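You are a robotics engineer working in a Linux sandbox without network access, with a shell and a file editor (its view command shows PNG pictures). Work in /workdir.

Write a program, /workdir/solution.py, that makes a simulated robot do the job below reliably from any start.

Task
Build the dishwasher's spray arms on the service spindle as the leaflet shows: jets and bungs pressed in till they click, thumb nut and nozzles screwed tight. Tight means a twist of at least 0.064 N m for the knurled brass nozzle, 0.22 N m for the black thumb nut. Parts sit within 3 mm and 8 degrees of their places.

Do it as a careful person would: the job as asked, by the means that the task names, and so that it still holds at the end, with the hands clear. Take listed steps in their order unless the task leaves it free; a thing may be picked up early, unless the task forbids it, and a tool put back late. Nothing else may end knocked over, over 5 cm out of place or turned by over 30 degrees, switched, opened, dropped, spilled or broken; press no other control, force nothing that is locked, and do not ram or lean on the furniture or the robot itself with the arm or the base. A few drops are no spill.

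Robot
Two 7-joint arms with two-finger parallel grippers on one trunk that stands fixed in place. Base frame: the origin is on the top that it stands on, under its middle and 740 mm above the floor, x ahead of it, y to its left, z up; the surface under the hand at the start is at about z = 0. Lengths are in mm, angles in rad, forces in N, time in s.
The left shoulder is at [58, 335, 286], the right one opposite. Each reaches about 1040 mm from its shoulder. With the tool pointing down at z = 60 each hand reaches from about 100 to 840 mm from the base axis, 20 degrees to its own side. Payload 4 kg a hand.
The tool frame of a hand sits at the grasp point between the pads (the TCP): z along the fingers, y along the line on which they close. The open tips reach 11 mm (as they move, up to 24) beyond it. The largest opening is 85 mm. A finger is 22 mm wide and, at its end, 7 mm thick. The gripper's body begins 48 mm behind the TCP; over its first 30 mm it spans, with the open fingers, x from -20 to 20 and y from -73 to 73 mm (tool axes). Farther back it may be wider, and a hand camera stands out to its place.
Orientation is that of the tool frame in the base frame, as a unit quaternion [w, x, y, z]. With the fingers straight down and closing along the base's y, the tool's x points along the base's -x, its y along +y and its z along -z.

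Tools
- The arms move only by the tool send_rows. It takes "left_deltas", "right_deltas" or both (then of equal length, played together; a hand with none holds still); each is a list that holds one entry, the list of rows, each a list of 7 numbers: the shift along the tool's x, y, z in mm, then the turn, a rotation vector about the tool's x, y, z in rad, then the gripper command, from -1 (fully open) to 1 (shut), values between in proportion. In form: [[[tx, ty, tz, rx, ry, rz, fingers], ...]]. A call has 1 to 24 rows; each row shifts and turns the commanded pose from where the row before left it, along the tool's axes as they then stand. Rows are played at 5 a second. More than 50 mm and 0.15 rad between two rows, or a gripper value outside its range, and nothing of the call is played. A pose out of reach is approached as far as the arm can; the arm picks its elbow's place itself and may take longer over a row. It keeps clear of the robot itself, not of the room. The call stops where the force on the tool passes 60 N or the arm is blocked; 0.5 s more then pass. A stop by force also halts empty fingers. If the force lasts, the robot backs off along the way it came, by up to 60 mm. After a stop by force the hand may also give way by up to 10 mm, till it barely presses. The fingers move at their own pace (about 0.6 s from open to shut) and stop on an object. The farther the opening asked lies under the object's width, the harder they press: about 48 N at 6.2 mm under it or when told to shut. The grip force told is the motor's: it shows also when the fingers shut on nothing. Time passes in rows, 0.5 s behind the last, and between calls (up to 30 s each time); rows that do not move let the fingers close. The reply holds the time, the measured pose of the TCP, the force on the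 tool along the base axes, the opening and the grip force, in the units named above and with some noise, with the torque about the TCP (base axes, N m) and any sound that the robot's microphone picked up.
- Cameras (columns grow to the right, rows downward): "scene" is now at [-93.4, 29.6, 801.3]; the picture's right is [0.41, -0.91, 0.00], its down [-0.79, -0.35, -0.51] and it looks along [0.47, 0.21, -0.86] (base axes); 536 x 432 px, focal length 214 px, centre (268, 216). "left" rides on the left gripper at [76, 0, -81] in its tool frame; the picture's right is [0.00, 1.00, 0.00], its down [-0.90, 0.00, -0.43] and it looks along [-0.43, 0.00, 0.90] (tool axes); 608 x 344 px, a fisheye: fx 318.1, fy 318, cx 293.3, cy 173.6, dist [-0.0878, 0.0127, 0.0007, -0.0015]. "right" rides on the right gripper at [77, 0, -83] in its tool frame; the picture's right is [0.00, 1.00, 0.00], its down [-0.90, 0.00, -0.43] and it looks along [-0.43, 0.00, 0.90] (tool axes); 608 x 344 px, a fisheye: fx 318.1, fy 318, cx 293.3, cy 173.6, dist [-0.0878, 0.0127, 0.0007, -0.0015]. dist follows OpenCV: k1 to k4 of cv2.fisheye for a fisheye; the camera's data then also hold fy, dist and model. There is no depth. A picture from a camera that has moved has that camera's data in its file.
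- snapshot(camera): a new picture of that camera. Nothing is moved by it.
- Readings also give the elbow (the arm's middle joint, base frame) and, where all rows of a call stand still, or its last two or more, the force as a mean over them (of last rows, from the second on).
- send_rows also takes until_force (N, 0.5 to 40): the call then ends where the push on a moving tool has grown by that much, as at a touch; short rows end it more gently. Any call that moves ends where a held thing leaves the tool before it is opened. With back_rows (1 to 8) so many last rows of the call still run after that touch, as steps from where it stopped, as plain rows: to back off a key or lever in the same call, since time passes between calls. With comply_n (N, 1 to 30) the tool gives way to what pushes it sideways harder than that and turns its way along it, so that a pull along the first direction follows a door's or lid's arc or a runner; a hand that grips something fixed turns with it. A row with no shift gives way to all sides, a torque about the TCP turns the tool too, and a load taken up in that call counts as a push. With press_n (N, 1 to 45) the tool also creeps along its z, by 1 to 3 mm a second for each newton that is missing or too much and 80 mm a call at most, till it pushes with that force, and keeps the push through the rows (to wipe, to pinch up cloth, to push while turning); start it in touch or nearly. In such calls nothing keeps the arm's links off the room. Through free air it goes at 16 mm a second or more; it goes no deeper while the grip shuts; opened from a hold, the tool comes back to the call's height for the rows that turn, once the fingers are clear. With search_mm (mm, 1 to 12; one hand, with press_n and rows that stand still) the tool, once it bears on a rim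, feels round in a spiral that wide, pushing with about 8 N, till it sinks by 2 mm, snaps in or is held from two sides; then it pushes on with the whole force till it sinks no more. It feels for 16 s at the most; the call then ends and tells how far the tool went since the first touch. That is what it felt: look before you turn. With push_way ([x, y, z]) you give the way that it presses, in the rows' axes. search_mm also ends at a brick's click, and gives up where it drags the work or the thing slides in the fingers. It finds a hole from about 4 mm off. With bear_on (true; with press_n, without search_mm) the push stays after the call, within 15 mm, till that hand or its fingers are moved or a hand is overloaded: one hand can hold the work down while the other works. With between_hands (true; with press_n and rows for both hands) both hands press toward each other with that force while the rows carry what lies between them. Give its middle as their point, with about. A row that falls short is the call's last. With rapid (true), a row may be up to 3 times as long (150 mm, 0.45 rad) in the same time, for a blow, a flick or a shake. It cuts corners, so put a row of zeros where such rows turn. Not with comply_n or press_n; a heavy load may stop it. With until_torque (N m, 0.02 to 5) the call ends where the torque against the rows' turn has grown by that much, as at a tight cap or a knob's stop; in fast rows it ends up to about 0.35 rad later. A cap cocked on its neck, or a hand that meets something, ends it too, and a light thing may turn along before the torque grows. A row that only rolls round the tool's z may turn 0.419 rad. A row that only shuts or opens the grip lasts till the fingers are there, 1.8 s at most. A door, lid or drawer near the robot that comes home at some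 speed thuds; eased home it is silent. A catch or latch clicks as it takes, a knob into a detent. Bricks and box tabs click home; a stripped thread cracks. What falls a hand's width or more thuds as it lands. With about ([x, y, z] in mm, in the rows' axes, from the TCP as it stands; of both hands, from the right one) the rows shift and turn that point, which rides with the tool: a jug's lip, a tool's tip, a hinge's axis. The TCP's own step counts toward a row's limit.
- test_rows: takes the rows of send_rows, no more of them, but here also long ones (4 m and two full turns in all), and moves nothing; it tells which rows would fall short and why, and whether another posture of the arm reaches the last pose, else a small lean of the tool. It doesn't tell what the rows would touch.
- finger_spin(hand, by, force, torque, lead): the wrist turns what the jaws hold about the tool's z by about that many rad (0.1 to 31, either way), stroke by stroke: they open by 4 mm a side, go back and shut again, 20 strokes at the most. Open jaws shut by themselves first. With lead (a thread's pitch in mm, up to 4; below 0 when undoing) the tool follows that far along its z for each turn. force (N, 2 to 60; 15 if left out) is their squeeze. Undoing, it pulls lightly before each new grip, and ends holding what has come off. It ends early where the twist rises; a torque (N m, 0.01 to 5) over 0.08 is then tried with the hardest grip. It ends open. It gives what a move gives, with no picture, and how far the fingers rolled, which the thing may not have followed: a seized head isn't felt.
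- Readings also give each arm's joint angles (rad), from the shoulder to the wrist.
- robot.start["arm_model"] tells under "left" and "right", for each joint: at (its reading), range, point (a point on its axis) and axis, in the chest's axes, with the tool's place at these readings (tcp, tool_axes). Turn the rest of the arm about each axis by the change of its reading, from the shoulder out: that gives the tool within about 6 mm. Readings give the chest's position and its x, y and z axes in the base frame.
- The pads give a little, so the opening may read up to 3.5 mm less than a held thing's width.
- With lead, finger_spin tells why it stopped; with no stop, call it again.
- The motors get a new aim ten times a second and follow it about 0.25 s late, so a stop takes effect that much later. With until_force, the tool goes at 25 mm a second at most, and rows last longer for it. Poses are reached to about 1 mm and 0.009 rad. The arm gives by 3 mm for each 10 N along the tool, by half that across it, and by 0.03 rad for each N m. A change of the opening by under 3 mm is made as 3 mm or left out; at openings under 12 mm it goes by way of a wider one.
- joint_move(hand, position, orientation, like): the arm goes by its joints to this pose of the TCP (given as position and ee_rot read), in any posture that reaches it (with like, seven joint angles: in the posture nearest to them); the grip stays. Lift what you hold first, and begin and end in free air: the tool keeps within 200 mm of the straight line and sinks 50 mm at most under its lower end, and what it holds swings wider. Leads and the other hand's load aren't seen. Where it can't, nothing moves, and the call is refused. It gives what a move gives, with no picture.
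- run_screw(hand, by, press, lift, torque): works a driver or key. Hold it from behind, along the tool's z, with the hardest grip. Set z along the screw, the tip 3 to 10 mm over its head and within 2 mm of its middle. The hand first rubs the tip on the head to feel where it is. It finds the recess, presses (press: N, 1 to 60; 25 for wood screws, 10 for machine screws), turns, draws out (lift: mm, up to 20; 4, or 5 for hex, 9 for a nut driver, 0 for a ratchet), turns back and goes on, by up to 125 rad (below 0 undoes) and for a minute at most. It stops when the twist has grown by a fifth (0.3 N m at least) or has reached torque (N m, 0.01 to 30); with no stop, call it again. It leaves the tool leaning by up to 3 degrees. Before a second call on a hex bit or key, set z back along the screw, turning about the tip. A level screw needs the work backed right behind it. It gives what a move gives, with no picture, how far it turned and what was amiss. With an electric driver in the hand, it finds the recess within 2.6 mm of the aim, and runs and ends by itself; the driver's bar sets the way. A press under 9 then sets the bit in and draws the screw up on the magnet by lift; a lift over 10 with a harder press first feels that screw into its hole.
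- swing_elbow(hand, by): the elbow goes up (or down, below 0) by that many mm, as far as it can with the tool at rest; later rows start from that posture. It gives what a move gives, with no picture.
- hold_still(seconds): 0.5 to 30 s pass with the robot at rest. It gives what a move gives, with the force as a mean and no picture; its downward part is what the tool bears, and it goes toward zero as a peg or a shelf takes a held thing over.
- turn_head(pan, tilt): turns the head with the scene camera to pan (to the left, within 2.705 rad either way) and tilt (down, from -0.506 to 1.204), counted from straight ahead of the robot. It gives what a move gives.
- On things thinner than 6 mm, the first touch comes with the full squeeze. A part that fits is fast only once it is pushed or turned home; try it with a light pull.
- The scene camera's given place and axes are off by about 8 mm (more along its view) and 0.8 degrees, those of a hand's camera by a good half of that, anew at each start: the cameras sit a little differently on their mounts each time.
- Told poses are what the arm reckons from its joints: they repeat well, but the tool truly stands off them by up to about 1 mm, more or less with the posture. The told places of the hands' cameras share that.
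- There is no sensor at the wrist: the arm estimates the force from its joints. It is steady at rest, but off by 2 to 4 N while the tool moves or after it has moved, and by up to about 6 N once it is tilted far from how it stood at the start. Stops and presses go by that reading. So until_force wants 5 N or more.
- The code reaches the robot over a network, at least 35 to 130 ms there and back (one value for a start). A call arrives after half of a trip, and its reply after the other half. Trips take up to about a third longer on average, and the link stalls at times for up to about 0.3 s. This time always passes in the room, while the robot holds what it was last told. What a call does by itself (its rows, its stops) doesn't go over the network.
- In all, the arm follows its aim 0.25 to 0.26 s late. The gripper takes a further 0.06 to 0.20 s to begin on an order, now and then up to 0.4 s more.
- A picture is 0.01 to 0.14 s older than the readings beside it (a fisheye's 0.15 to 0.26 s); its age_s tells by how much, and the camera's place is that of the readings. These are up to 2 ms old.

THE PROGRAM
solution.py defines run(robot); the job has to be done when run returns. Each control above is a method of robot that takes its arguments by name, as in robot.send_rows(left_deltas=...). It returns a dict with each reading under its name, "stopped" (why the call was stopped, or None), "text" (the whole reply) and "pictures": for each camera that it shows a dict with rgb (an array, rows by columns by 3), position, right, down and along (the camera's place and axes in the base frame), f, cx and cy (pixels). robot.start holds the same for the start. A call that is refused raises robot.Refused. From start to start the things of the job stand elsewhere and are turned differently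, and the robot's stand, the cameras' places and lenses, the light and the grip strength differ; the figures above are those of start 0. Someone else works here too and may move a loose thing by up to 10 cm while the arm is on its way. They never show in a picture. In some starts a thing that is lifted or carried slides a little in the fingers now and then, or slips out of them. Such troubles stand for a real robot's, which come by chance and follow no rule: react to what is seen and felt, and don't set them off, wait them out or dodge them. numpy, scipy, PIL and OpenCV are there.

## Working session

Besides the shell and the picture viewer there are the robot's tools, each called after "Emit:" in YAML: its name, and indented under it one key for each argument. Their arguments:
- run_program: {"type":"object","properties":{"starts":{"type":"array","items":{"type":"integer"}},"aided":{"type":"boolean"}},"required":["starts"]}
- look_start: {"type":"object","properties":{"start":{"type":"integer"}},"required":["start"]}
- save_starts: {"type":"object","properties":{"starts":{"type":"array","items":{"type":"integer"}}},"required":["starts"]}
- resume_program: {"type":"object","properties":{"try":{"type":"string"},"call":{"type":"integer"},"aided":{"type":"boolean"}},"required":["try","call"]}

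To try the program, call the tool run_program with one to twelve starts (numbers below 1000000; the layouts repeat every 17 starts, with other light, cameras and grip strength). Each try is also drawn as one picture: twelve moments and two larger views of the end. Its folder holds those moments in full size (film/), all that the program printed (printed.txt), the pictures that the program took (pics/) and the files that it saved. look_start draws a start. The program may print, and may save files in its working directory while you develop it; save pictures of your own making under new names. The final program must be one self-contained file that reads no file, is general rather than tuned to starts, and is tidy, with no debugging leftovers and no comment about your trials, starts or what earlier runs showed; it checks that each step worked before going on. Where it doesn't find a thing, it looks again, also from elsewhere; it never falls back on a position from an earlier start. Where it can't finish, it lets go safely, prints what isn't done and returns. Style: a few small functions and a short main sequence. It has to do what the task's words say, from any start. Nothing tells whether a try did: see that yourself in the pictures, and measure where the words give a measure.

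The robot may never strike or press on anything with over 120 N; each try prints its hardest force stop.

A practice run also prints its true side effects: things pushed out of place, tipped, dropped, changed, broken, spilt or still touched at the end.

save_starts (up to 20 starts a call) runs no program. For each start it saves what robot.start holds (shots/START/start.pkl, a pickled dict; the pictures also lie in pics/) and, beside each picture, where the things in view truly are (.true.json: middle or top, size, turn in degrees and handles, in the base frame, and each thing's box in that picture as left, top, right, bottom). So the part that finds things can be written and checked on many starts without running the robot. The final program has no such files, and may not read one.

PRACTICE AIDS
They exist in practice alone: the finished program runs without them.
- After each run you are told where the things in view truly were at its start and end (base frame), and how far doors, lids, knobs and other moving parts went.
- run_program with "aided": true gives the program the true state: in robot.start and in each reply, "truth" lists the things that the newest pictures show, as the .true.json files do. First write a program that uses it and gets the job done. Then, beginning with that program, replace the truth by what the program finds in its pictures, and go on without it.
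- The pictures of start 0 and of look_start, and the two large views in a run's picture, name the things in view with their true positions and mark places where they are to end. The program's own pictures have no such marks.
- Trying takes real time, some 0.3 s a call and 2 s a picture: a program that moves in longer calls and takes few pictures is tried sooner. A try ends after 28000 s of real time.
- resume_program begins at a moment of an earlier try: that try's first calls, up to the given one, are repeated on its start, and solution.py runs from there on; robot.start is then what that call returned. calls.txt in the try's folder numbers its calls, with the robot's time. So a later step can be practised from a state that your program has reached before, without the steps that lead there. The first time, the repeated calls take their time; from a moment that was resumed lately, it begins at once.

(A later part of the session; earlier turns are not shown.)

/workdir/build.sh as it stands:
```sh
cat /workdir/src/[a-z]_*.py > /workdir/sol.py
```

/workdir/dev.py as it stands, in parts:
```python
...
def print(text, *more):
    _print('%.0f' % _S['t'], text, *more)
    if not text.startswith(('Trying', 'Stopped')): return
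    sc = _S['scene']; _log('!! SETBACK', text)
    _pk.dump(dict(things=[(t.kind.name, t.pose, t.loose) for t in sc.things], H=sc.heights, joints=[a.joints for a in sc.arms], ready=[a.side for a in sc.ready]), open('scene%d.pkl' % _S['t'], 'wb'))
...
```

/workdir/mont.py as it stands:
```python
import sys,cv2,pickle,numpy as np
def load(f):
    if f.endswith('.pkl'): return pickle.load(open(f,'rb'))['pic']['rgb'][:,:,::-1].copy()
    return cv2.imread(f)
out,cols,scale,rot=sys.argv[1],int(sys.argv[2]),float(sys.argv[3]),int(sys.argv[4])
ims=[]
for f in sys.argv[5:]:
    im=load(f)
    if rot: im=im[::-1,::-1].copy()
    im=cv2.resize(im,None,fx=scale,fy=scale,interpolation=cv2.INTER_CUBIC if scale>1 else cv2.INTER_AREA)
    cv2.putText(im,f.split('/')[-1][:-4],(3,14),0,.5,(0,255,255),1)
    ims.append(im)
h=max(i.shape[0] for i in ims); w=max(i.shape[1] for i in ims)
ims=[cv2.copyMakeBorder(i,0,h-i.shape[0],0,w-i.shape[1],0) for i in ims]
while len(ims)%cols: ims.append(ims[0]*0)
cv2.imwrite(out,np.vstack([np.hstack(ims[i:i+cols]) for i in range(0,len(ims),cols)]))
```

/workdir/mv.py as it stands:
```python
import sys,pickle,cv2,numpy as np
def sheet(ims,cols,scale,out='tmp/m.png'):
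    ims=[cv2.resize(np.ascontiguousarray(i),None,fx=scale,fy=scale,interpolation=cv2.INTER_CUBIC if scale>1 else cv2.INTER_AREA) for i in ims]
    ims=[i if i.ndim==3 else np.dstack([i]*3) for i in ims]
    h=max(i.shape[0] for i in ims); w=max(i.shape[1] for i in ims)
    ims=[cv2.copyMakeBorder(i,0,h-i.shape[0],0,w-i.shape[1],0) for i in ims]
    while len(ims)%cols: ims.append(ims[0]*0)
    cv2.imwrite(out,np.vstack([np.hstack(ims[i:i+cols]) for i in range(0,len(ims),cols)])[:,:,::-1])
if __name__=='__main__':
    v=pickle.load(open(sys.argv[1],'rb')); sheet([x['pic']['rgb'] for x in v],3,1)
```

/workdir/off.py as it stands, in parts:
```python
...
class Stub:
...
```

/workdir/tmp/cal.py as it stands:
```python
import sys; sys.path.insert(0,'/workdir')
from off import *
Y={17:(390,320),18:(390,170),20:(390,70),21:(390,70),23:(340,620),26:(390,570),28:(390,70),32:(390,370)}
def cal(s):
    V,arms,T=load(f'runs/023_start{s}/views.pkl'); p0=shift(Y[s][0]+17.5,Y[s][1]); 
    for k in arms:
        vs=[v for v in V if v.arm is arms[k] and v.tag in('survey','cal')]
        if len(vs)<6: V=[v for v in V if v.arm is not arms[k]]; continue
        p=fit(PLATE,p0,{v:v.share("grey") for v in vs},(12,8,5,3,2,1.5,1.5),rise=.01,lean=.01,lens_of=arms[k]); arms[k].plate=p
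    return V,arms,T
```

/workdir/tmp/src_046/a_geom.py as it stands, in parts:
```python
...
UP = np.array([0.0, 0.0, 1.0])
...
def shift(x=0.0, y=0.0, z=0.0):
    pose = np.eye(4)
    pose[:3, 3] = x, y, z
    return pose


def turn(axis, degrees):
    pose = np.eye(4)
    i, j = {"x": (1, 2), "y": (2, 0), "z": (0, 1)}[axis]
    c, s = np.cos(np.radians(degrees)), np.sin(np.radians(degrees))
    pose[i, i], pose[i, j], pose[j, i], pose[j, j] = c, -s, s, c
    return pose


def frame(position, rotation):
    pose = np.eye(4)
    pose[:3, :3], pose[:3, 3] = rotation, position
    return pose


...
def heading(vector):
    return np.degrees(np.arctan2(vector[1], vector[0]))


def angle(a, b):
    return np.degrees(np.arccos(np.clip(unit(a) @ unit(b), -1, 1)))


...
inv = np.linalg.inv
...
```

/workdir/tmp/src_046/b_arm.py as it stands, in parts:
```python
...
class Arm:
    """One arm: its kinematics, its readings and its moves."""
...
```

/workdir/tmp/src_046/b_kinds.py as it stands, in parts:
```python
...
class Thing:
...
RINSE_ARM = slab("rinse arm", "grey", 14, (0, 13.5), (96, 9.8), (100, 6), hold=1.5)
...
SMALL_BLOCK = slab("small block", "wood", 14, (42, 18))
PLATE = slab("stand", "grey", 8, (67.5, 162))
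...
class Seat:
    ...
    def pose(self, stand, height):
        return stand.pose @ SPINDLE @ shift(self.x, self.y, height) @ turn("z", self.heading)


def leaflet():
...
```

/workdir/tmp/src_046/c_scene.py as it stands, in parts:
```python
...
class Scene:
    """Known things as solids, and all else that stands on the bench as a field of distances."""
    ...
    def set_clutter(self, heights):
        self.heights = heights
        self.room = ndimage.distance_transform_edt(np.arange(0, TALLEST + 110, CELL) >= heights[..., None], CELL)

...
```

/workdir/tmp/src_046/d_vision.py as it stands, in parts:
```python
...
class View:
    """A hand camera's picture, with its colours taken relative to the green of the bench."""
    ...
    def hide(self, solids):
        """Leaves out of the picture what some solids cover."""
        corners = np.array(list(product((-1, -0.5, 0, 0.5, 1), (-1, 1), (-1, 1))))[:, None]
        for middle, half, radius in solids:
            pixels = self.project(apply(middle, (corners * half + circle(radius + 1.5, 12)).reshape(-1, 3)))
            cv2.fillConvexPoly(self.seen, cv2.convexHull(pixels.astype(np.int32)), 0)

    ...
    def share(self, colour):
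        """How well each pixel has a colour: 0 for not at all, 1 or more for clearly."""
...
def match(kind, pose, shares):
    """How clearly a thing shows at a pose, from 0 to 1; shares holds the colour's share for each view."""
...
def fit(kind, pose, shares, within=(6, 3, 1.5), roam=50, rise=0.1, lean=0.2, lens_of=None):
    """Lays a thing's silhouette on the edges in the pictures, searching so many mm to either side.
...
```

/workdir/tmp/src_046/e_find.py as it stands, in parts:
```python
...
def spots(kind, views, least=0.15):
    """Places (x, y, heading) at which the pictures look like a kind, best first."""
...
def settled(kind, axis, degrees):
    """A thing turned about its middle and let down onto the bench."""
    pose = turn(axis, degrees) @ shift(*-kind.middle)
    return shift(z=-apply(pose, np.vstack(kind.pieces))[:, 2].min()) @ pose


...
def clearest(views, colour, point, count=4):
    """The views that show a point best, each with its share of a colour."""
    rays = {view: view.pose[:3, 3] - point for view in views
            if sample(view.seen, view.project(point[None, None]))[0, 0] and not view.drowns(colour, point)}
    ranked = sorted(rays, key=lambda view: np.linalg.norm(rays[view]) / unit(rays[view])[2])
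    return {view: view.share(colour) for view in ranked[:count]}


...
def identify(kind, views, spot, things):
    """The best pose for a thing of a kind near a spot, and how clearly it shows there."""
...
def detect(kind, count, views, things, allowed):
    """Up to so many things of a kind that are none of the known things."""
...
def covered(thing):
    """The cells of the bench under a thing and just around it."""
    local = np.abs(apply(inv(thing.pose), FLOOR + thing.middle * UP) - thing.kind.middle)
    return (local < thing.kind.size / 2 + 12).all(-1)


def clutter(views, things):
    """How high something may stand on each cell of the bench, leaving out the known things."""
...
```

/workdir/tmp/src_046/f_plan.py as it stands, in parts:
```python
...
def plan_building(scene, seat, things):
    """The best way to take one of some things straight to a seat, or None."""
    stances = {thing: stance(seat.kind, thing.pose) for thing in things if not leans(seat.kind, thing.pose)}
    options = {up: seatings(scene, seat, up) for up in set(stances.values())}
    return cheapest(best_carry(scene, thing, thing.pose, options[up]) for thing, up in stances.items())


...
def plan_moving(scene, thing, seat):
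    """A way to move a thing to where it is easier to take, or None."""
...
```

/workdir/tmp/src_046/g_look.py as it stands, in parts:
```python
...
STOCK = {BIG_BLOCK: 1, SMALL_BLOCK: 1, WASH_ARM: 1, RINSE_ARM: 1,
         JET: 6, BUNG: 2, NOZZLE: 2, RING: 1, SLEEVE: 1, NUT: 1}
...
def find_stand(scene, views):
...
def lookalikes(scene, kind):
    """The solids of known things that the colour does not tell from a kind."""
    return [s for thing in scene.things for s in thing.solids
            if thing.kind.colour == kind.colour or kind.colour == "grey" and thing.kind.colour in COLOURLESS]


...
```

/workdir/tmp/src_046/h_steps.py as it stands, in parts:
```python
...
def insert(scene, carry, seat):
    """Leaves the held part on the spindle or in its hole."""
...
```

View /workdir/runs/046_start145/film.png

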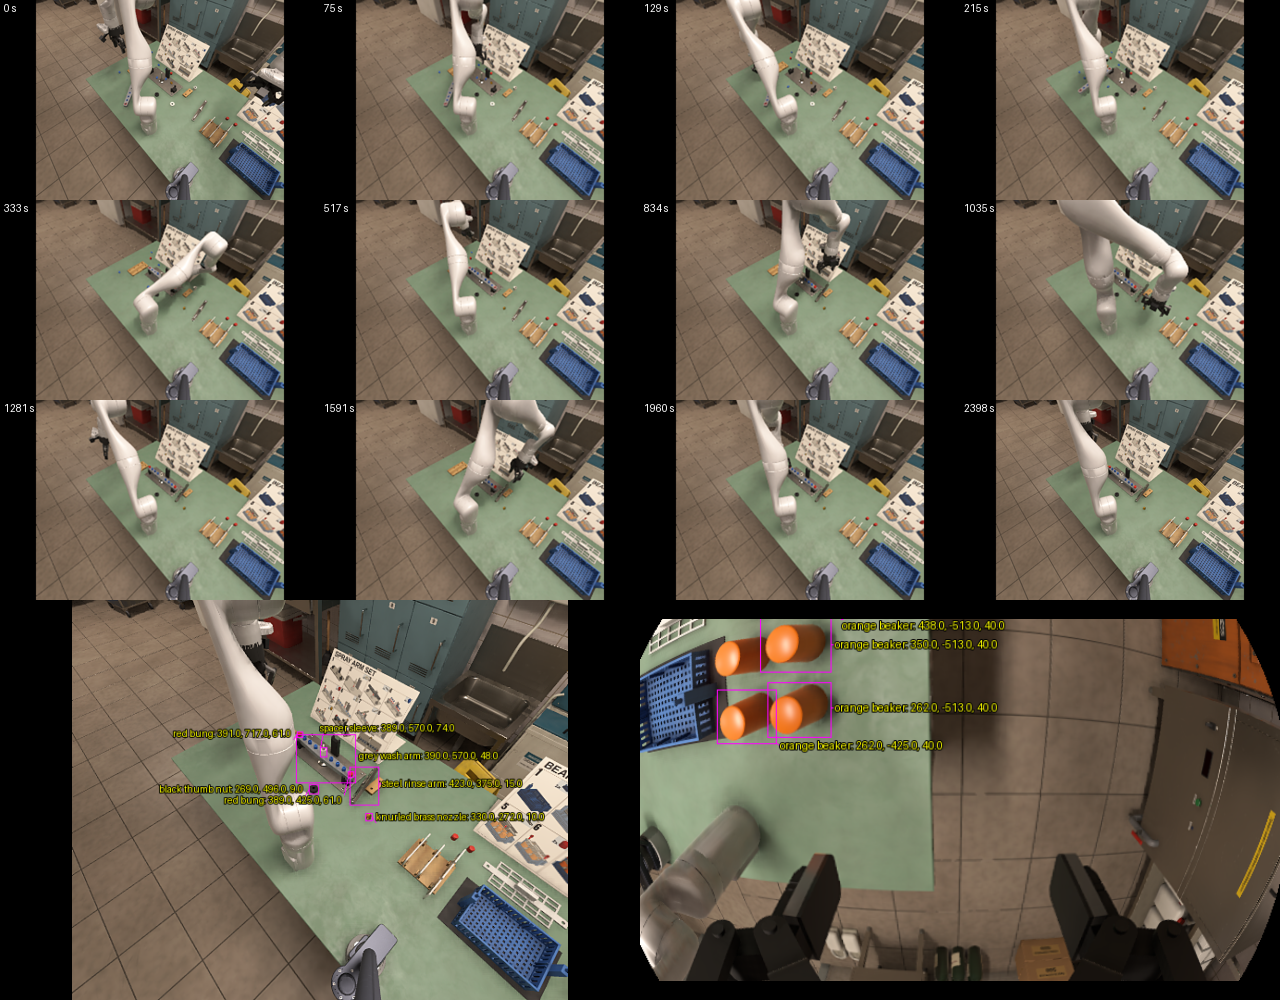

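```bash
cd /workdir && cat > tmp/ends2.py <<'E'
# the built set as the scene camera shows it in the last film moment
import sys,cv2,glob,numpy as np
run,out=sys.argv[1],sys.argv[2]; ims=[]
for s in sys.argv[3:]:
    im=cv2.imread(sorted(glob.glob(f'/workdir/runs/{run}_start{s}/film/*.png'))[-1])
    b,g,r=cv2.split(im.astype(float))
    blue=((b>r+35)&(b>g+15)).astype(np.uint8)
    n,lab,st,c=cv2.connectedComponentsWithStats(blue)
    c=c[(st[:,4]<25)&(st[:,4]>1)]
    near=[(np.linalg.norm(c-p,axis=1)<35).sum()-abs(p[0]-310)/40-abs(p[1]-185)/30 for p in c]
    p=c[np.argmax(near)]; x,y=np.mean(c[np.linalg.norm(c-p,axis=1)<50],0).astype(int)
    im=cv2.resize(im[y-38:y+37,x-55:x+55],None,fx=4,fy=4,interpolation=cv2.INTER_CUBIC)
    cv2.putText(im,s,(5,22),0,.7,(0,255,255),2); ims.append(im)
while len(ims)%3: ims.append(ims[0]*0)
cv2.imwrite(out,np.vstack([np.hstack(ims[i:i+3]) for i in range(0,len(ims),3)]))
E
python3 tmp/ends2.py 046 tmp/e2.png 144 146 147 148 149 150 151 152 153 154 155; ls runs/046_start145/pics/*left.png | sed 's/.*\///; s/_left.png//' | sort -n | tail -40 | tr '\n' ' '; cat runs/046_start145/pics/999_left.json | head -c 900; tail -5 runs/046_start145/calls.txt
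```

```text
993 996 999 1002 1005 1010 1013 1017 1022 1025 1028 1031 1036 1042 1045 1049 1052 1055 1058 1061 1064 1067 1070 1073 1076 1081 1086 1090 1094 1097 1100 1103 1106 1110 1113 1116 1119 1122 1125 1128 {"position": [567.1, 338.2, 282.6], "right": [-0.2646, -0.9644, 0.0014], "down": [-0.8702, 0.2395, 0.4307], "along": [-0.4156, 0.1127, -0.9025], "f": 318.1, "cx": 293.3, "cy": 173.6, "fy": 318.0, "dist": [-0.0878, 0.0127, 0.0007, -0.0015], "model": "fisheye", "age_s": 0.166}1059 2391.6 s send_rows
1060 2391.9 s snapshot
1061 2393.2 s send_rows
1062 2394.5 s send_rows
1063 2397.8 s joint_move
```

View /workdir/tmp/e2.png

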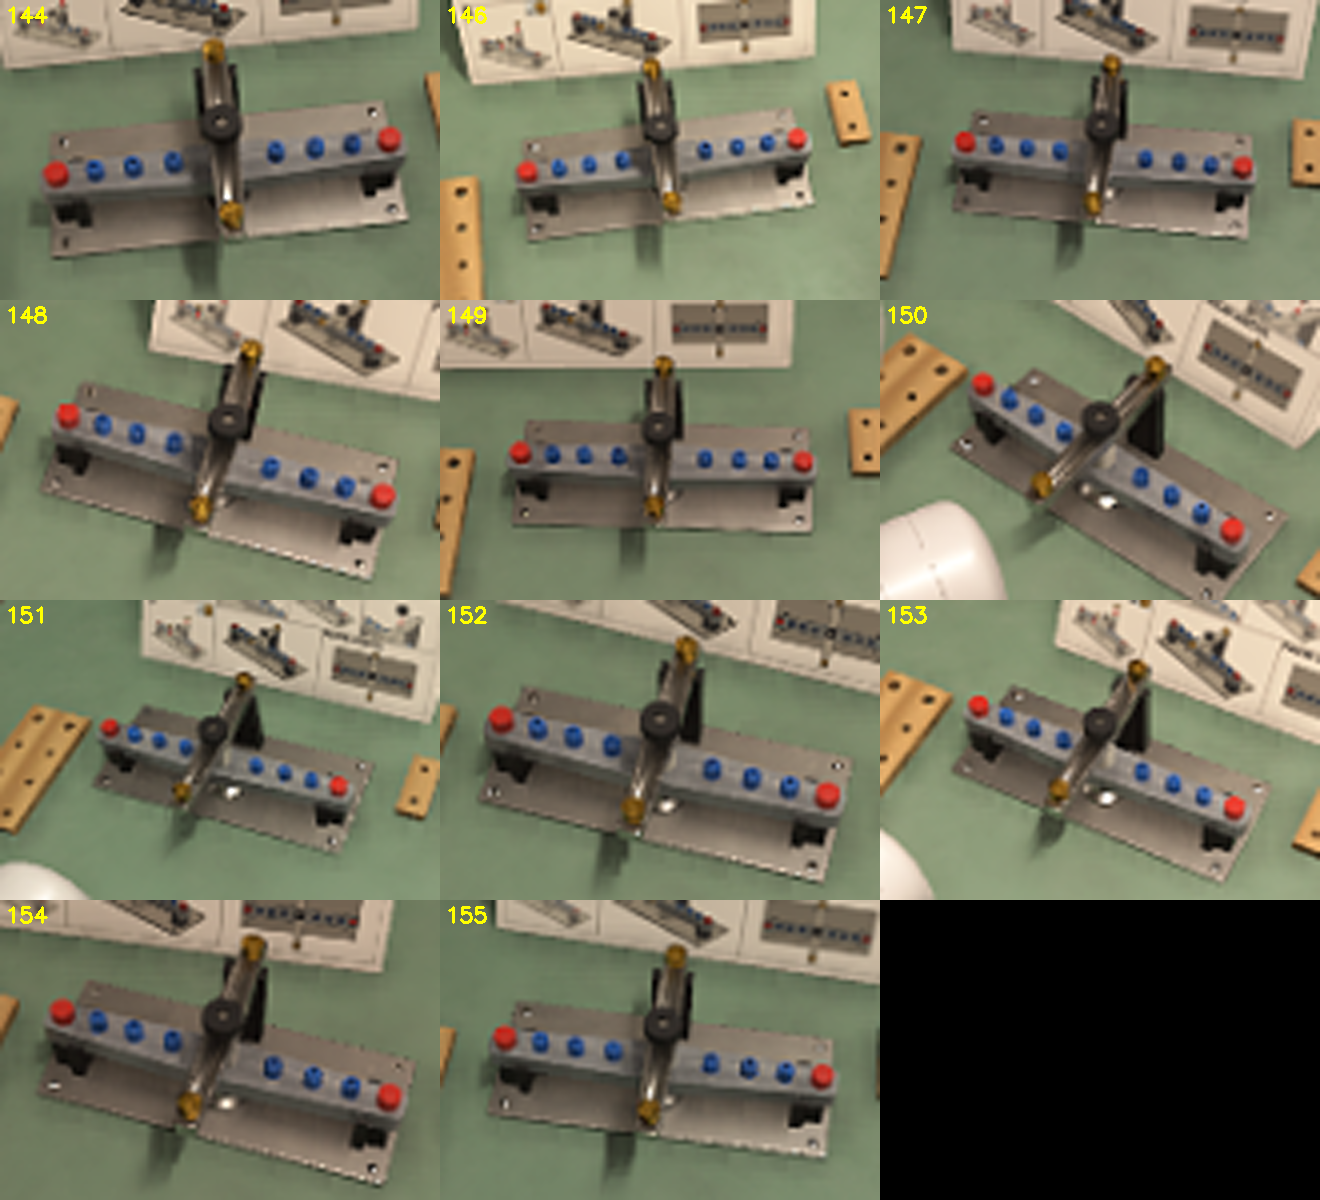

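```bash
cd /workdir; P=runs/046_start145/pics; python3 - <<'E'
import json,glob,re
for f in sorted(glob.glob('/workdir/runs/046_start145/pics/*_left.json'),key=lambda f:int(re.findall(r'(\d+)_left',f)[0]))[-16:]:
    j=json.load(open(f)); print(f.split('/')[-1], j['position'], j['along'])
E
python3 mont.py tmp/m1.png 2 1.0 0 $P/1116_left.png $P/1119_left.png $P/1122_left.png $P/1125_left.png $P/1128_left.png $P/1113_left.png; cat vw.py; cat tmp/sc.py
```

```text
1076_left.json [559.3, 284.8, 247.9] [-0.5125, 0.4006, -0.7596]
1081_left.json [206.7, 589.5, 100.2] [0.9707, -0.1768, -0.1629]
1086_left.json [315.8, 420.4, 176.2] [0.631, 0.4466, -0.6343]
1090_left.json [330.0, 593.1, 281.9] [0.4212, -0.0831, -0.9031]
1094_left.json [544.0, 551.6, 310.9] [-0.1822, 0.035, -0.9827]
1097_left.json [538.3, 278.4, 247.8] [-0.4124, -0.5008, -0.7609]
1100_left.json [510.4, 45.5, 247.7] [-0.2845, 0.5827, -0.7613]
1103_left.json [193.5, 487.1, 247.9] [0.4812, -0.4351, -0.7609]
1106_left.json [330.6, 388.6, 282.3] [-0.427, -0.0662, -0.9019]
1110_left.json [214.9, 568.2, 175.5] [0.6744, 0.3782, -0.6342]
1113_left.json [244.2, 453.6, 237.5] [0.4998, 0.589, -0.6351]
1116_left.json [148.8, 675.9, 282.7] [0.2137, -0.3703, -0.904]
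1119_left.json [305.3, 573.9, 311.1] [-0.1775, -0.0063, -0.9841]
1122_left.json [291.6, 222.1, 310.6] [-0.1584, -0.101, -0.9822]
1125_left.json [280.0, 71.8, 282.5] [-0.2505, 0.3485, -0.9032]
1128_left.json [520.3, 394.1, 162.8] [-0.448, -0.1196, -0.886]
# vw.py run t0 t1 [kind]: views between two times
import sys; from off import *
def views(run,t0,t1):
    raw=pickle.load(open(f'runs/{run}/views.pkl','rb')); L={r['side']:r['lens'] for r in raw}; out=[]
    arms={k:Stub(k) for k in L}
    for r in raw:
        if t0<=r['time']<=t1:
            a=arms[r['side']]; a.lens=L[r['side']]; a.pose=r['pose']; a.opening=r['w']; v=View(a,r['pic']); v.rgb=r['pic']['rgb']; v.truth=r['truth']; v.tool=r['pose']; v.t=r['time']; out.append(v)
    return out
if __name__=='__main__':
    ims=[]; a=sys.argv[1:]
    for i in range(0,len(a),3): ims+=[v.rgb for v in views(a[i],float(a[i+1]),float(a[i+2]))]
    sheet(ims,min(len(ims),3),1 if len(ims)<3 else .8)
import sys; sys.path.insert(0,'/workdir'); sys.path.insert(0,'/workdir/tmp')
from off import *
from p1 import park,setq,R
K={k.name:k for k in(PLATE,BIG_BLOCK,SMALL_BLOCK,WASH_ARM,RINSE_ARM,JET,BUNG,NOZZLE,RING,SLEEVE,NUT)}
def scene(run,t):
    d=pickle.load(open(f'runs/{run}/scene{t}.pkl','rb'))
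    arms=[Arm(R,'left'),Arm(R,'right')]; sc=Scene(arms); sc.things=[Thing(K[n],p,l) for n,p,l in d['things']]; sc.stand=sc.things[0]; sc.set_clutter(d['H']); sc.ready=[a for a in arms if a.side in d['ready']]
    for a,q in zip(arms,d['joints']): setq(a,q)
    return sc
def why(sc,arm,q):
    out={}
    hand = ROUGH if arm.load is None else np.vstack([ROUGH, carried(inv(arm.grip), arm.load.kind.balls)])
    for nm,B in(('hand',carried(arm.forward(q)[2],hand).reshape(-1,4)),('link',arm.link_balls(q).reshape(-1,4))):
        room = ndimage.map_coordinates(sc.room, (B[:, :3] - CORNER).T / CELL, order=1, mode="nearest")
        out[nm]=dict(clutter=round((room-B[:,3]).min()),robot=round(clearance(B,ROBOT)),things=round(clearance(B,[s for t in sc.things if t is not arm.load for s in t.solids])),other=round(clearance(B,[s for o in sc.arms if o is not arm for s in o.solids()])))
    return out
```

View /workdir/tmp/m1.png

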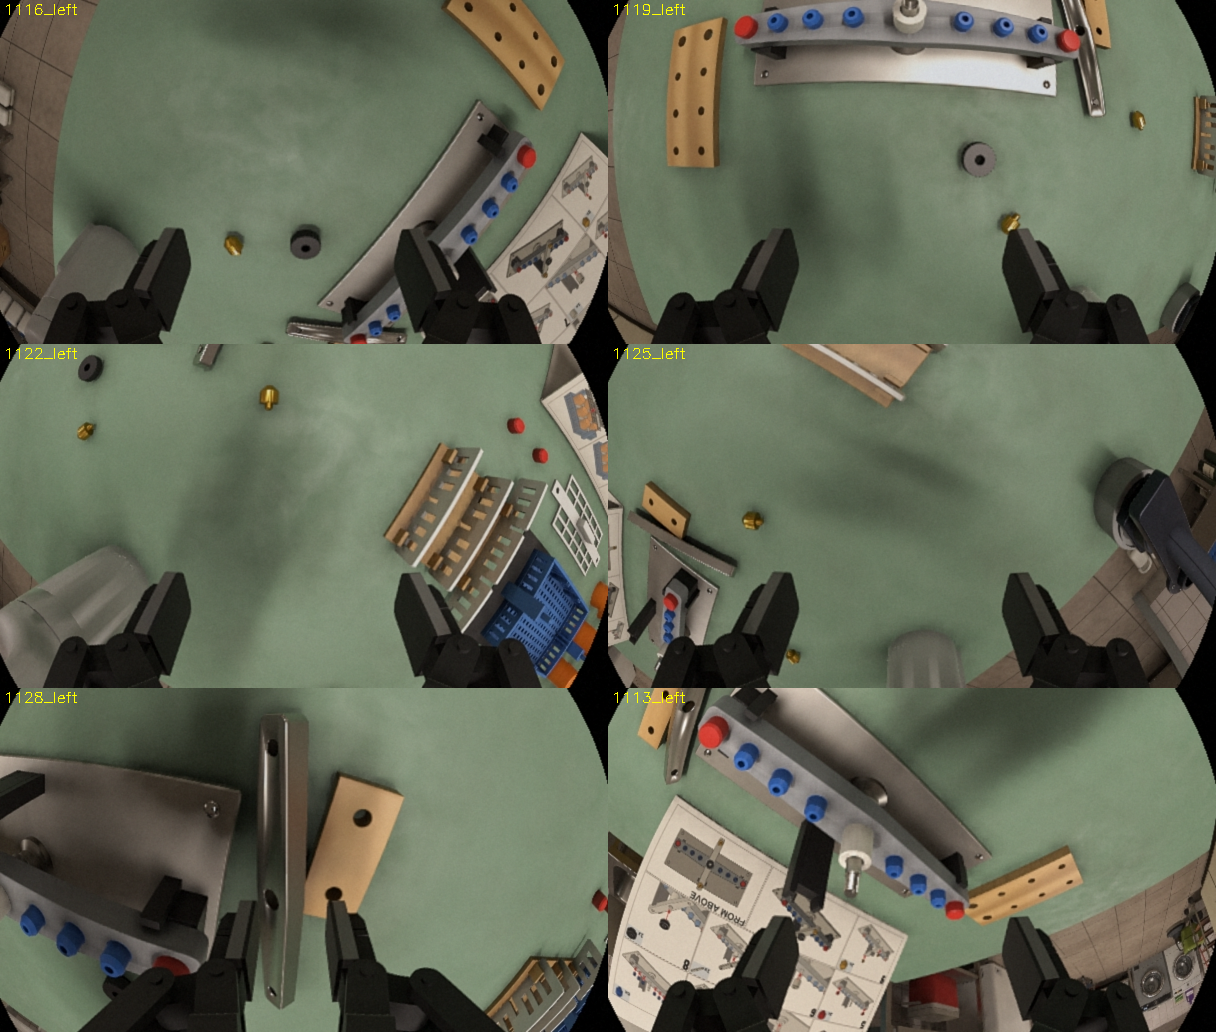

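```bash
cd /workdir && cat tmp/tail1.py; cat off.py | head -40; python3 - <<'E'
import json,glob,re
for s in (147,145):
    print(s)
    calls=[l.split() for l in open(f'/workdir/runs/046_start{s}/calls.txt')]
    snaps=[(int(c[0]),float(c[1])) for c in calls if c[3]=='snapshot']
    fs=sorted(glob.glob(f'/workdir/runs/046_start{s}/pics/*.json'),key=lambda f:int(re.findall(r'(\d+)_[a-z]+.json',f)[0]))
    fs=[f for f in fs if not f.split('/')[-1].startswith('000')]
    print(len(snaps),len(fs))
    for (n,t),f in zip(snaps,fs):
        if (s==147 and 930<t<1250) or (s==145 and 1000<t<1130):
            j=json.load(open(f)); print(n,t,f.split('/')[-1][:-5], [round(x) for x in j['position']],end=' | ')
    print()
E
```

```text
# ======== practice harness ========
_bad = {JET: 1, BUNG: 1, NOZZLE: 2}
_work = work_down
def work_down(arm, seat, goal, depth):
    if _bad.get(seat.kind, 0):
        _bad[seat.kind] -= 1
        along = unit((goal @ inv(arm.grip))[:3, 3] * [1, 1, 0] - _S['sc'].stand.pose[:3, 3] * [1, 1, 0] + _S['sc'].stand.pose[:3, 0] * 17.5)
        arm.nudge(-along * (9 if seat.kind is not BUNG else 12)); arm.lower(shift(z=-20) @ arm.pose); _log('HARNESS misplaces'); return
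    _work(arm, seat, goal, depth)
def _part(robot):
    scene = _S['sc'] = Scene([Arm(robot, "left"), Arm(robot, "right")])
    for a in scene.arms: a.fingers(FULL)
    survey(scene)
    _log('lost', [t.kind.name for t in scene.lost])
    scene.lost = [t for t in scene.lost if t.kind is not RING]
    scene.things = [t for t in scene.things if t.kind is not RING]
    for t in scene.things:
        if t.kind is RINSE_ARM: t.pose = t.pose @ turned_over(RINSE_ARM)
    try:
        for seat in leaflet()[1:]: persist(scene, seat, fit_part)
    except Setback as e: print('Stopped', e)
    withdraw(scene)
_run = _part
# offline helpers
import os; os.system('sh /workdir/build.sh')
from sol import *
import pickle,glob,time
from mv import sheet
np.set_printoptions(precision=2,suppress=True,linewidth=170)
class Stub:
    def __init__(s,side): s.side=side; s.lens=np.eye(4)
def load(f):
    raw=pickle.load(open(f,'rb')); arms={k:Stub(k) for k in('left','right')}; V=[]; T={}
    for r in raw:
        a=arms[r['side']]; a.pose=r['pose']; a.opening=r['w']; v=View(a,r['pic']); v.rgb=r['pic']['rgb']; V.append(v)
        v.tag=r.get('tag'); v.t=r.get('t'); v.truth=r['truth']
        for t in r['truth'] or []: T[(t['name'],*t['centre'])]=t
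    return V,arms,list(T.values())
def draw(v,things,im=None,s=1):
    im=cv2.resize(v.rgb if im is None else im,None,fx=s,fy=s,interpolation=cv2.INTER_CUBIC).copy()
    for k,p in things:
        _,px,w=outline(v,k,p)
        for (u,x),d in zip(px,w):
            cv2.circle(im,(int(((u+.5)*s-.5)*16),int(((x+.5)*s-.5)*16)),8,(255,0,255),-1,cv2.LINE_AA,4)
    return im
def crop(v,things,pt,r=40,s=4,im=None):
    big=draw(v,things,im,s); u,w=((v.project(np.array([pt],float))[0]+.5)*s).astype(int); big=cv2.copyMakeBorder(big,*[r*s*3]*4,0)
    u=np.clip(u,-r*s,big.shape[1]-7*r*s); w=np.clip(w,-r*s,big.shape[0]-7*r*s)
    return big[w+2*r*s:w+4*r*s,u+2*r*s:u+4*r*s]
def cmp(th,T):
    c=[t for t in T if th.kind.name in t['name']]
    m=th.middle; tilt=angle(th.pose[:3,2],UP); hd=heading(-th.pose[:3,2]) if th.kind.round else heading(th.pose[:3,0])
    s='%-14s %s tilt %3.0f hd %4.0f'%(th.kind.name,m.round(1),tilt,hd)
    if c:
        t=min(c,key=lambda t:np.linalg.norm(t['centre']-m)); s+='  err %s tilt %d yaw %d'%((m-t['centre']).round(1),t['tilt'],t['yaw'])
    return s
STARTS=(17,18,20,21,23,26,28,32)
147
73 73
491 930.7 540_right [528, -138, 283] | 494 939.0 543_right [564, -322, 312] | 497 950.1 546_right [502, -134, 283] | 500 958.0 549_right [583, -339, 283] | 503 967.3 552_right [520, -119, 249] | 506 972.9 556_right [623, -307, 249] | 509 978.6 559_right [539, -280, 153] | 521 996.6 571_right [519, -66, 282] | 524 1003.8 574_right [607, -208, 311] | 527 1010.4 577_right [607, -184, 154] | 546 1045.4 597_right [439, 88, 156] | 
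145
230 230
526 1006.9 578_left [110, 868, 248] | 529 1013.1 581_left [340, 821, 248] | 532 1021.4 584_left [544, 248, 282] | 535 1028.7 587_left [478, 34, 248] | 538 1036.4 591_left [328, 200, 282] | 541 1042.4 594_left [180, 35, 249] | 548 1056.5 601_left [337, 996, 282] | 553 1066.8 606_left [500, 893, 311] | 557 1077.0 610_left [88, 952, 282] | 561 1085.4 614_left [322, 928, 248] | 564 1093.9 618_left [287, 664, 248] | 567 1100.2 621_left [468, 487, 248] | 570 1107.3 624_left [122, 569, 138] | 576 1119.0 630_left [306, 437, 177] | 580 1127.7 634_left [137, 752, 138] | 
```

```bash
cd /workdir && P=runs/046_start147/pics; python3 mont.py tmp/m1.png 3 0.7 0 $P/540_right.png $P/543_right.png $P/552_right.png $P/559_right.png $P/571_right.png $P/577_right.png; python3 - <<'E'
import json,glob,re
for s,a,b in ((147,780,935),(145,780,1010)):
    calls=[l.split() for l in open(f'/workdir/runs/046_start{s}/calls.txt')]
    snaps=[(int(c[0]),float(c[1])) for c in calls if c[3]=='snapshot']
    fs=sorted(glob.glob(f'/workdir/runs/046_start{s}/pics/*.json'),key=lambda f:int(re.findall(r'(\d+)_[a-z]+.json',f)[0]))
    fs=[f for f in fs if not f.split('/')[-1].startswith('000')]
    for (n,t),f in zip(snaps,fs):
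        if a<t<b:
            j=json.load(open(f)); print(n,t,f.split('/')[-1][:-5], [round(x) for x in j['position']],end=' | ')
    print()
E
```

```text
421 810.0 467_right [419, 228, 137] | 432 825.3 478_right [454, 2, 161] | 453 866.2 500_right [329, -221, 163] | 474 899.5 522_right [569, -320, 153] | 485 915.2 533_right [537, -132, 249] | 488 921.5 537_right [575, -370, 248] | 491 930.7 540_right [528, -138, 283] | 
422 788.2 469_left [573, 273, 163] | 441 816.8 489_left [501, 205, 152] | 454 834.2 503_left [490, 473, 282] | 457 840.9 506_left [518, 249, 248] | 460 848.1 509_left [507, 498, 248] | 463 854.1 512_left [531, 258, 248] | 466 862.0 515_left [147, 613, 100] | 469 871.6 518_left [245, 441, 238] | 472 883.8 522_left [335, 693, 180] | 477 889.3 527_left [308, 668, 282] | 480 897.0 530_left [451, 506, 282] | 483 903.4 533_left [146, 611, 100] | 486 912.4 536_left [255, 422, 238] | 489 921.2 539_left [127, 727, 138] | 492 926.1 542_left [206, 585, 176] | 496 933.0 547_left [432, 691, 282] | 499 940.7 550_left [541, 539, 311] | 502 950.2 553_left [136, 667, 282] | 505 957.5 556_left [330, 586, 282] | 508 965.8 559_left [486, 487, 282] | 511 972.6 562_left [539, 264, 248] | 514 979.4 566_left [225, 509, 248] | 517 984.1 569_left [322, 287, 247] | 520 991.4 572_left [402, 882, 282] | 523 998.9 575_left [571, 760, 282] | 526 1006.9 578_left [110, 868, 248] | 
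```

View /workdir/tmp/m1.png

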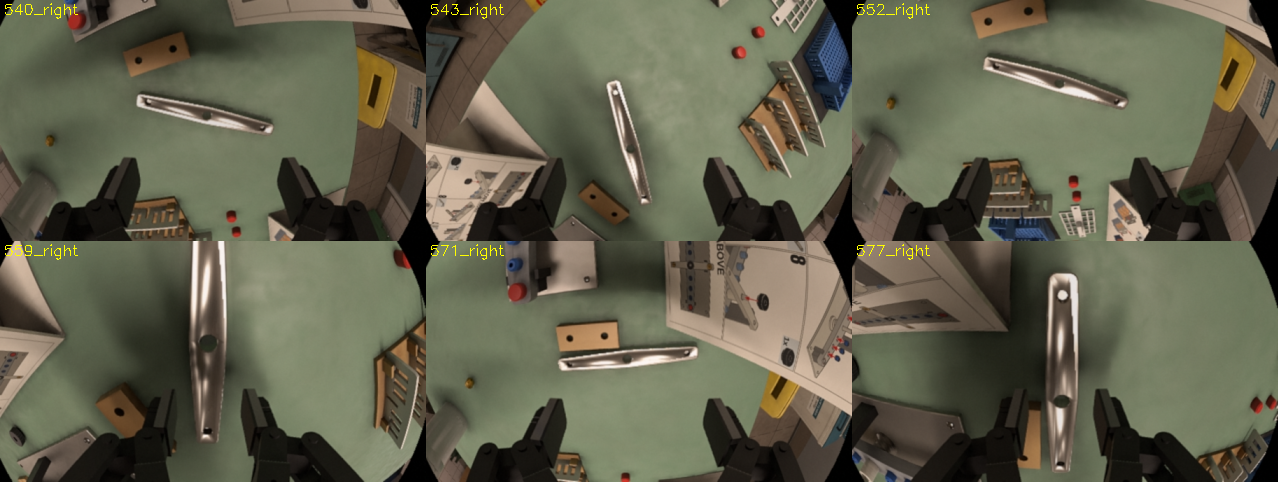

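```bash
cd /workdir && cat > tmp/rp.py <<'E'
# rebuilds views and the surveyed scene from the pics/ folder of a run without dev logging
import sys,json,glob,re; sys.path.insert(0,'/workdir'); sys.path.insert(0,'/workdir/tmp')
from off import *
from p1 import park,setq,R
CAM=frame([76,0,-82],np.transpose([[0,1,0],[-.9,0,-.43],[-.43,0,.9]]))
def replay(run,tsurvey=None):
    calls=[l.split() for l in open(f'/workdir/runs/{run}/calls.txt')]
    snaps=[(int(c[0]),float(c[1])) for c in calls if c[3]=='snapshot']
    fs=sorted((f for f in glob.glob(f'/workdir/runs/{run}/pics/*.json') if not f.split('/')[-1].startswith('000')),key=lambda f:int(f.split('/')[-1].split('_')[0]))
    stubs={k:Stub(k) for k in('left','right')}; meta={}
    for (n,t),f in zip(snaps,fs): meta[int(f.split('/')[-1].split('_')[0])]=(n,t,f,json.load(open(f)))
    def view(k):
        n,t,f,j=meta[k]; a=stubs[f.split('_')[-1][:-5]]; pic=dict(j,rgb=cv2.imread(f[:-4]+'png')[:,:,::-1].copy())
        a.pose=frame(j['position'],np.transpose([j[x] for x in('right','down','along')]))@inv(CAM); a.opening=85 if j['position'][2]>172 else 41
        v=View(a,pic); v.rgb=pic['rgb']; v.k=k; v.t=t; return v
    ks=[]
    for k in meta:
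        if meta[k][3]['position'][2]<200: break
        ks.append(k)
    V=[view(k) for k in ks]
    arms=[Arm(R,'left'),Arm(R,'right')]; sc=Scene(arms); find_stand(sc,V)
    for a in arms:
        mine=[v for v in V if v.arm.side==a.side]
        if len(mine)>3:
            sc.stand.pose=fit(PLATE,sc.stand.pose,{v:v.share('grey') for v in mine},(12,8,5,3,2,1.5,1.5),.02 if sc.ready else 50,.01,.01,stubs[a.side]); sc.ready.append(a)
    sc.set_clutter(clutter(V,sc.things))
    for v in V: v.hide(sc.fixtures)
    for kind,count in STOCK.items(): sc.things+=detect(kind,count,V,sc.things,partial(in_work_area,sc,sc.stand.middle,np.inf))
    sc.set_clutter(clutter(V,sc.things))
    return sc,view,meta
def built(sc,upto):
    for seat in leaflet()[:upto]:
        t=next(t for t in sc.things if t.kind is seat.kind and t.loose); t.loose=False; t.pose=seat.pose(sc.stand,seat.home)
def th(t): return '%s %s tilt %.1f roll %.1f pitch %.1f hd %.1f score %.2f'%(t.kind.name,t.middle,angle(t.pose[:3,2],UP),np.degrees(np.arctan2(t.pose[2,1],t.pose[2,2])),np.degrees(np.arcsin(t.pose[2,0])),heading(t.pose[:3,0]),t.score)
E
cat tmp/p1.py | head -12; cat > tmp/r1.py <<'E'
from rp import *
sc,view,meta=replay('046_start147'); built(sc,11)
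lost=next(t for t in sc.things if t.kind is RINSE_ARM); sc.things.remove(lost); print('survey',th(lost)); seat=leaflet()[11]
for ks in (533,537),(540,543),(546,549),(552,556),(571,574):
    V=[view(k) for k in ks]
    for v in V: v.hide(sc.fixtures+lookalikes(sc,RINSE_ARM))
    f=detect(RINSE_ARM,1,V,sc.things,partial(in_work_area,sc,lost.middle,190))
    print(ks,[th(t) for t in f])
    if f:
        t=f[0]; sc.things.append(t); sc.set_clutter(sc.heights * ~(covered(t) & (sc.heights < 60)))
        print('   build',plan_building(sc,seat,[t]) is not None,'move',plan_moving(sc,t,seat) is not None); sc.things.pop()
E
cd tmp && python3 r1.py
```

```text
# offline planner test on surveyed layouts
import sys; sys.path.insert(0,'/workdir'); sys.path.insert(0,'/workdir/tmp')
from cal import *
class R: start=pickle.load(open('shots/0/start.pkl','rb'))
def mk(s):
    f=f'tmp/scene{s}.pkl'
    if not os.path.exists(f):
        V,arms,T=cal(s); S=[v for v in V if v.tag in('survey','cal')]
        st=Thing(PLATE,arms['left'].plate,False); things=[st]
        for k,n in((BIG_BLOCK,1),(SMALL_BLOCK,1),(WASH_ARM,1),(RINSE_ARM,1),(JET,6),(BUNG,2),(NOZZLE,2),(RING,1),(SLEEVE,1),(NUT,1)):
            fo=detect(k,n,S,things,lambda x,y:abs(y-st.pose[1,3])<520 and x<620)
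            for th in fo: th.loose=k.colour!='wood'Traceback (most recent call last):
  File "/workdir/tmp/r1.py", line 1, in <module>
    from rp import *
  File "/workdir/tmp/rp.py", line 4, in <module>
    from p1 import park,setq,R
  File "/workdir/tmp/p1.py", line 4, in <module>
    class R: start=pickle.load(open('shots/0/start.pkl','rb'))
  File "/workdir/tmp/p1.py", line 4, in R
    class R: start=pickle.load(open('shots/0/start.pkl','rb'))
                               ~~~~^^^^^^^^^^^^^^^^^^^^^^^^^^
FileNotFoundError: [Errno 2] No such file or directory: 'shots/0/start.pkl'
```

```bash
cd /workdir; python3 tmp/r1.py
```

```text
survey rinse arm [ 487.35 -261.48    6.97] tilt 0.1 roll -0.0 pitch -0.1 hd -36.1 score 0.82
(533, 537) ['rinse arm [ 494.53 -255.67    4.57] tilt 3.1 roll -3.1 pitch -0.0 hd -29.4 score 0.92']
   build False move False
(540, 543) ['rinse arm [ 494.77 -255.26    3.91] tilt 1.5 roll -1.5 pitch 0.0 hd -29.4 score 0.95']
   build False move False
(546, 549) ['rinse arm [ 494.65 -255.31    3.71] tilt 1.7 roll -1.7 pitch -0.1 hd -29.5 score 0.94']
   build False move False
(552, 556) ['rinse arm [ 495.35 -255.03    6.91] tilt 0.1 roll -0.0 pitch 0.1 hd -29.7 score 0.72']
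   build True move True
(571, 574) ['rinse arm [ 506.32 -189.65    6.89] tilt 0.0 roll -0.0 pitch 0.0 hd 2.6 score 0.75']
   build True move True
```

```bash
cd /workdir && cat > tmp/r2b.py <<'E'
from rp import *
sc,view,meta=replay('046_start145'); built(sc,11)
lost=next(t for t in sc.things if t.kind is RINSE_ARM); sc.things.remove(lost); print('survey',th(lost)); seat=leaflet()[11]
print([th(t) for t in sc.things if t.kind is SMALL_BLOCK])
pickle.dump(([ (t.kind.name,t.pose,t.loose) for t in sc.things],sc.heights),open('tmp/s145.pkl','wb'))
for ks in (503,506),(509,512),(559,562),(584,587),(503,506,509,512),(1128,),(1128,503,506):
    V=[view(k) for k in ks]
    for v in V: v.hide(sc.fixtures+lookalikes(sc,RINSE_ARM))
    sp=[s for s in spots(RINSE_ARM,V) if np.hypot(s[0]-423,s[1]-375)<100]
    p,s=identify(RINSE_ARM,V,sp[0],sc.things) if sp else (None,0)
    print(ks,np.round(sp[:2]).tolist(),p is not None and th(Thing(RINSE_ARM,p,score=s)))
    # rolled starts
    sh=clearest(V,'grey',np.array([423,375,11.]),8); out=[]
    for roll in (-135,-45,45,135):
        p=shift(423,375,4)@turn('z',13)@settled(RINSE_ARM,'x',roll); p=fit(RINSE_ARM,p,sh,(14,8,4,2,1.5),rise=4,lean=20)
        print('     ',roll,th(Thing(RINSE_ARM,p,score=match(RINSE_ARM,p,sh))))
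E
python3 tmp/r2b.py; python3 - <<'E'
import json,glob,re
s=152
calls=[l.split() for l in open(f'/workdir/runs/046_start{s}/calls.txt')]
snaps=[(int(c[0]),float(c[1])) for c in calls if c[3]=='snapshot']
fs=sorted(glob.glob(f'/workdir/runs/046_start{s}/pics/*.json'),key=lambda f:int(re.findall(r'(\d+)_[a-z]+.json',f)[0]))
fs=[f for f in fs if not f.split('/')[-1].startswith('000')]
for (n,t),f in list(zip(snaps,fs))[20:42]:
    j=json.load(open(f)); print(n,t,f.split('/')[-1][:-5], [round(x) for x in j['position']],end=' | ')
E
```

```text
survey rinse arm [400.88 188.09   6.71] tilt 0.0 roll -0.0 pitch -0.0 hd 9.1 score 0.83
['small block [454.6  345.79   7.1 ] tilt 0.1 roll 0.1 pitch 0.0 hd 0.1 score 0.85']
(503, 506) [[420.0, 376.0, 15.0], [422.0, 350.0, -5.0]] rinse arm [422.33 374.35   2.12] tilt 16.9 roll -16.9 pitch 0.2 hd 13.2 score 0.50
      -135 rinse arm [420.38 368.49   6.77] tilt 133.2 roll -133.2 pitch -1.3 hd 14.8 score 0.19
      -45 rinse arm [422.39 374.37   2.21] tilt 16.3 roll -16.3 pitch 0.1 hd 13.3 score 0.60
      45 rinse arm [424.12 373.13  15.95] tilt 35.3 roll 35.3 pitch -0.3 hd 14.3 score 0.10
      135 rinse arm [422.45 374.47   2.3 ] tilt 164.4 roll 164.4 pitch 0.1 hd 13.3 score 0.60
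(509, 512) [[422.0, 376.0, 15.0], [422.0, 350.0, -5.0]] rinse arm [422.67 367.61  13.5 ] tilt 90.0 roll 90.0 pitch -0.0 hd 13.6 score 0.35
      -135 rinse arm [416.81 373.56  16.43] tilt 137.4 roll -138.1 pitch 8.1 hd 17.1 score 0.10
      -45 rinse arm [422.11 372.86   3.13] tilt 19.7 roll -19.7 pitch -0.3 hd 13.2 score 0.56
      45 rinse arm [424.32 373.36  15.68] tilt 29.5 roll 29.5 pitch -0.3 hd 13.7 score 0.12
      135 rinse arm [422.22 372.98   3.21] tilt 160.8 roll 160.8 pitch -0.2 hd 13.3 score 0.55
(559, 562) [[422.0, 376.0, 15.0], [422.0, 350.0, -5.0]] rinse arm [422.44 373.14   1.56] tilt 20.9 roll -20.9 pitch -0.3 hd 13.3 score 0.49
      -135 rinse arm [420.66 380.91  -7.08] tilt 77.1 roll -77.1 pitch 2.4 hd 12.1 score 0.51
      -45 rinse arm [422.48 373.18   1.63] tilt 20.4 roll -20.4 pitch -0.3 hd 13.3 score 0.60
      45 rinse arm [424.23 372.73  14.43] tilt 31.5 roll 31.5 pitch -0.3 hd 14.2 score 0.10
      135 rinse arm [422.53 373.26   1.76] tilt 160.4 roll 160.4 pitch -0.3 hd 13.3 score 0.60
(584, 587) [[422.0, 376.0, 15.0]] rinse arm [422.73 367.3   13.47] tilt 90.0 roll 90.0 pitch 2.0 hd 11.8 score 0.68
      -135 rinse arm [427.64 365.57  15.31] tilt 146.4 roll -146.4 pitch -0.5 hd 13.2 score 0.25
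      -45 rinse arm [427.72 368.03  18.89] tilt 42.7 roll -42.7 pitch -1.9 hd 15.7 score 0.34
      45 rinse arm [423.36 370.54  13.49] tilt 107.7 roll 107.7 pitch 0.2 hd 13.0 score 0.72
      135 rinse arm [423.94 371.7   16.13] tilt 132.6 roll 132.6 pitch -0.7 hd 14.0 score 0.27
(503, 506, 509, 512) [[422.0, 376.0, 15.0], [422.0, 350.0, -5.0]] rinse arm [422.41 367.65  13.5 ] tilt 90.0 roll 90.0 pitch -0.0 hd 13.6 score 0.35
      -135 rinse arm [419.99 368.24   6.65] tilt 136.5 roll -136.5 pitch -0.6 hd 14.3 score 0.07
      -45 rinse arm [422.39 373.78   3.03] tilt 16.1 roll -16.1 pitch -0.2 hd 13.4 score 0.54
      45 rinse arm [423.61 372.88  15.29] tilt 28.5 roll 28.5 pitch -0.4 hd 13.8 score 0.09
      135 rinse arm [422.36 373.83   3.07] tilt 164.1 roll 164.1 pitch -0.1 hd 13.4 score 0.54
(1128,) [[460.0, 350.0, -15.0], [456.0, 372.0, 30.0]] rinse arm [455.28 348.29  27.49] tilt 90.0 roll 90.0 pitch -2.0 hd -6.3 score 0.05
      -135 rinse arm [421.81 372.56  18.79] tilt 119.4 roll -119.6 pitch 6.8 hd 13.2 score 0.27
      -45 rinse arm [451.84 378.3   18.47] tilt 42.1 roll -42.0 pitch -1.8 hd 14.4 score 0.17
      45 rinse arm [396.58 363.47  18.65] tilt 45.6 roll 42.9 pitch 17.3 hd 4.2 score 0.14
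      135 rinse arm [426.93 368.48  17.93] tilt 145.8 roll 167.4 pitch 32.1 hd 4.5 score 0.10
(1128, 503, 506) [[420.0, 374.0, 15.0], [424.0, 348.0, -5.0]] rinse arm [423.13 367.65  13.51] tilt 90.0 roll 90.0 pitch -2.0 hd 14.4 score 0.26
      -135 rinse arm [421.44 375.37  -2.16] tilt 106.2 roll -106.2 pitch -0.9 hd 14.0 score 0.32
      -45 rinse arm [422.39 374.42   2.37] tilt 15.1 roll -15.1 pitch -0.0 hd 13.4 score 0.34
      45 rinse arm [422.24 372.    11.16] tilt 44.1 roll 44.1 pitch -0.2 hd 14.0 score 0.14
      135 rinse arm [422.32 374.4    2.26] tilt 164.1 roll 164.1 pitch 0.0 hd 13.3 score 0.34
79 195.9 100_right [424, 67, 162] | 88 210.3 110_right [319, 149, 248] | 91 216.7 114_right [501, -10, 249] | 94 225.5 117_right [247, 350, 177] | 100 235.5 124_right [197, 56, 177] | 103 248.9 128_right [424, 66, 161] | 112 263.3 138_right [311, 128, 282] | 115 270.9 141_right [485, 1, 283] | 118 281.5 145_right [425, 65, 162] | 127 294.9 155_right [309, 146, 248] | 130 300.9 158_right [502, 33, 249] | 133 309.7 161_right [426, 66, 161] | 142 324.5 171_right [306, 124, 282] | 145 332.0 175_right [501, -7, 248] | 148 342.2 178_right [423, 66, 161] | 157 358.0 188_right [331, 108, 311] | 160 364.6 191_right [486, 84, 249] | 163 380.8 195_right [305, -32, 162] | 181 415.0 214_right [642, -160, 102] | 201 448.5 236_right [264, 248, 153] | 224 490.3 260_left [298, 81, 123] | 235 510.6 272_left [436, 268, 198] | 
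```

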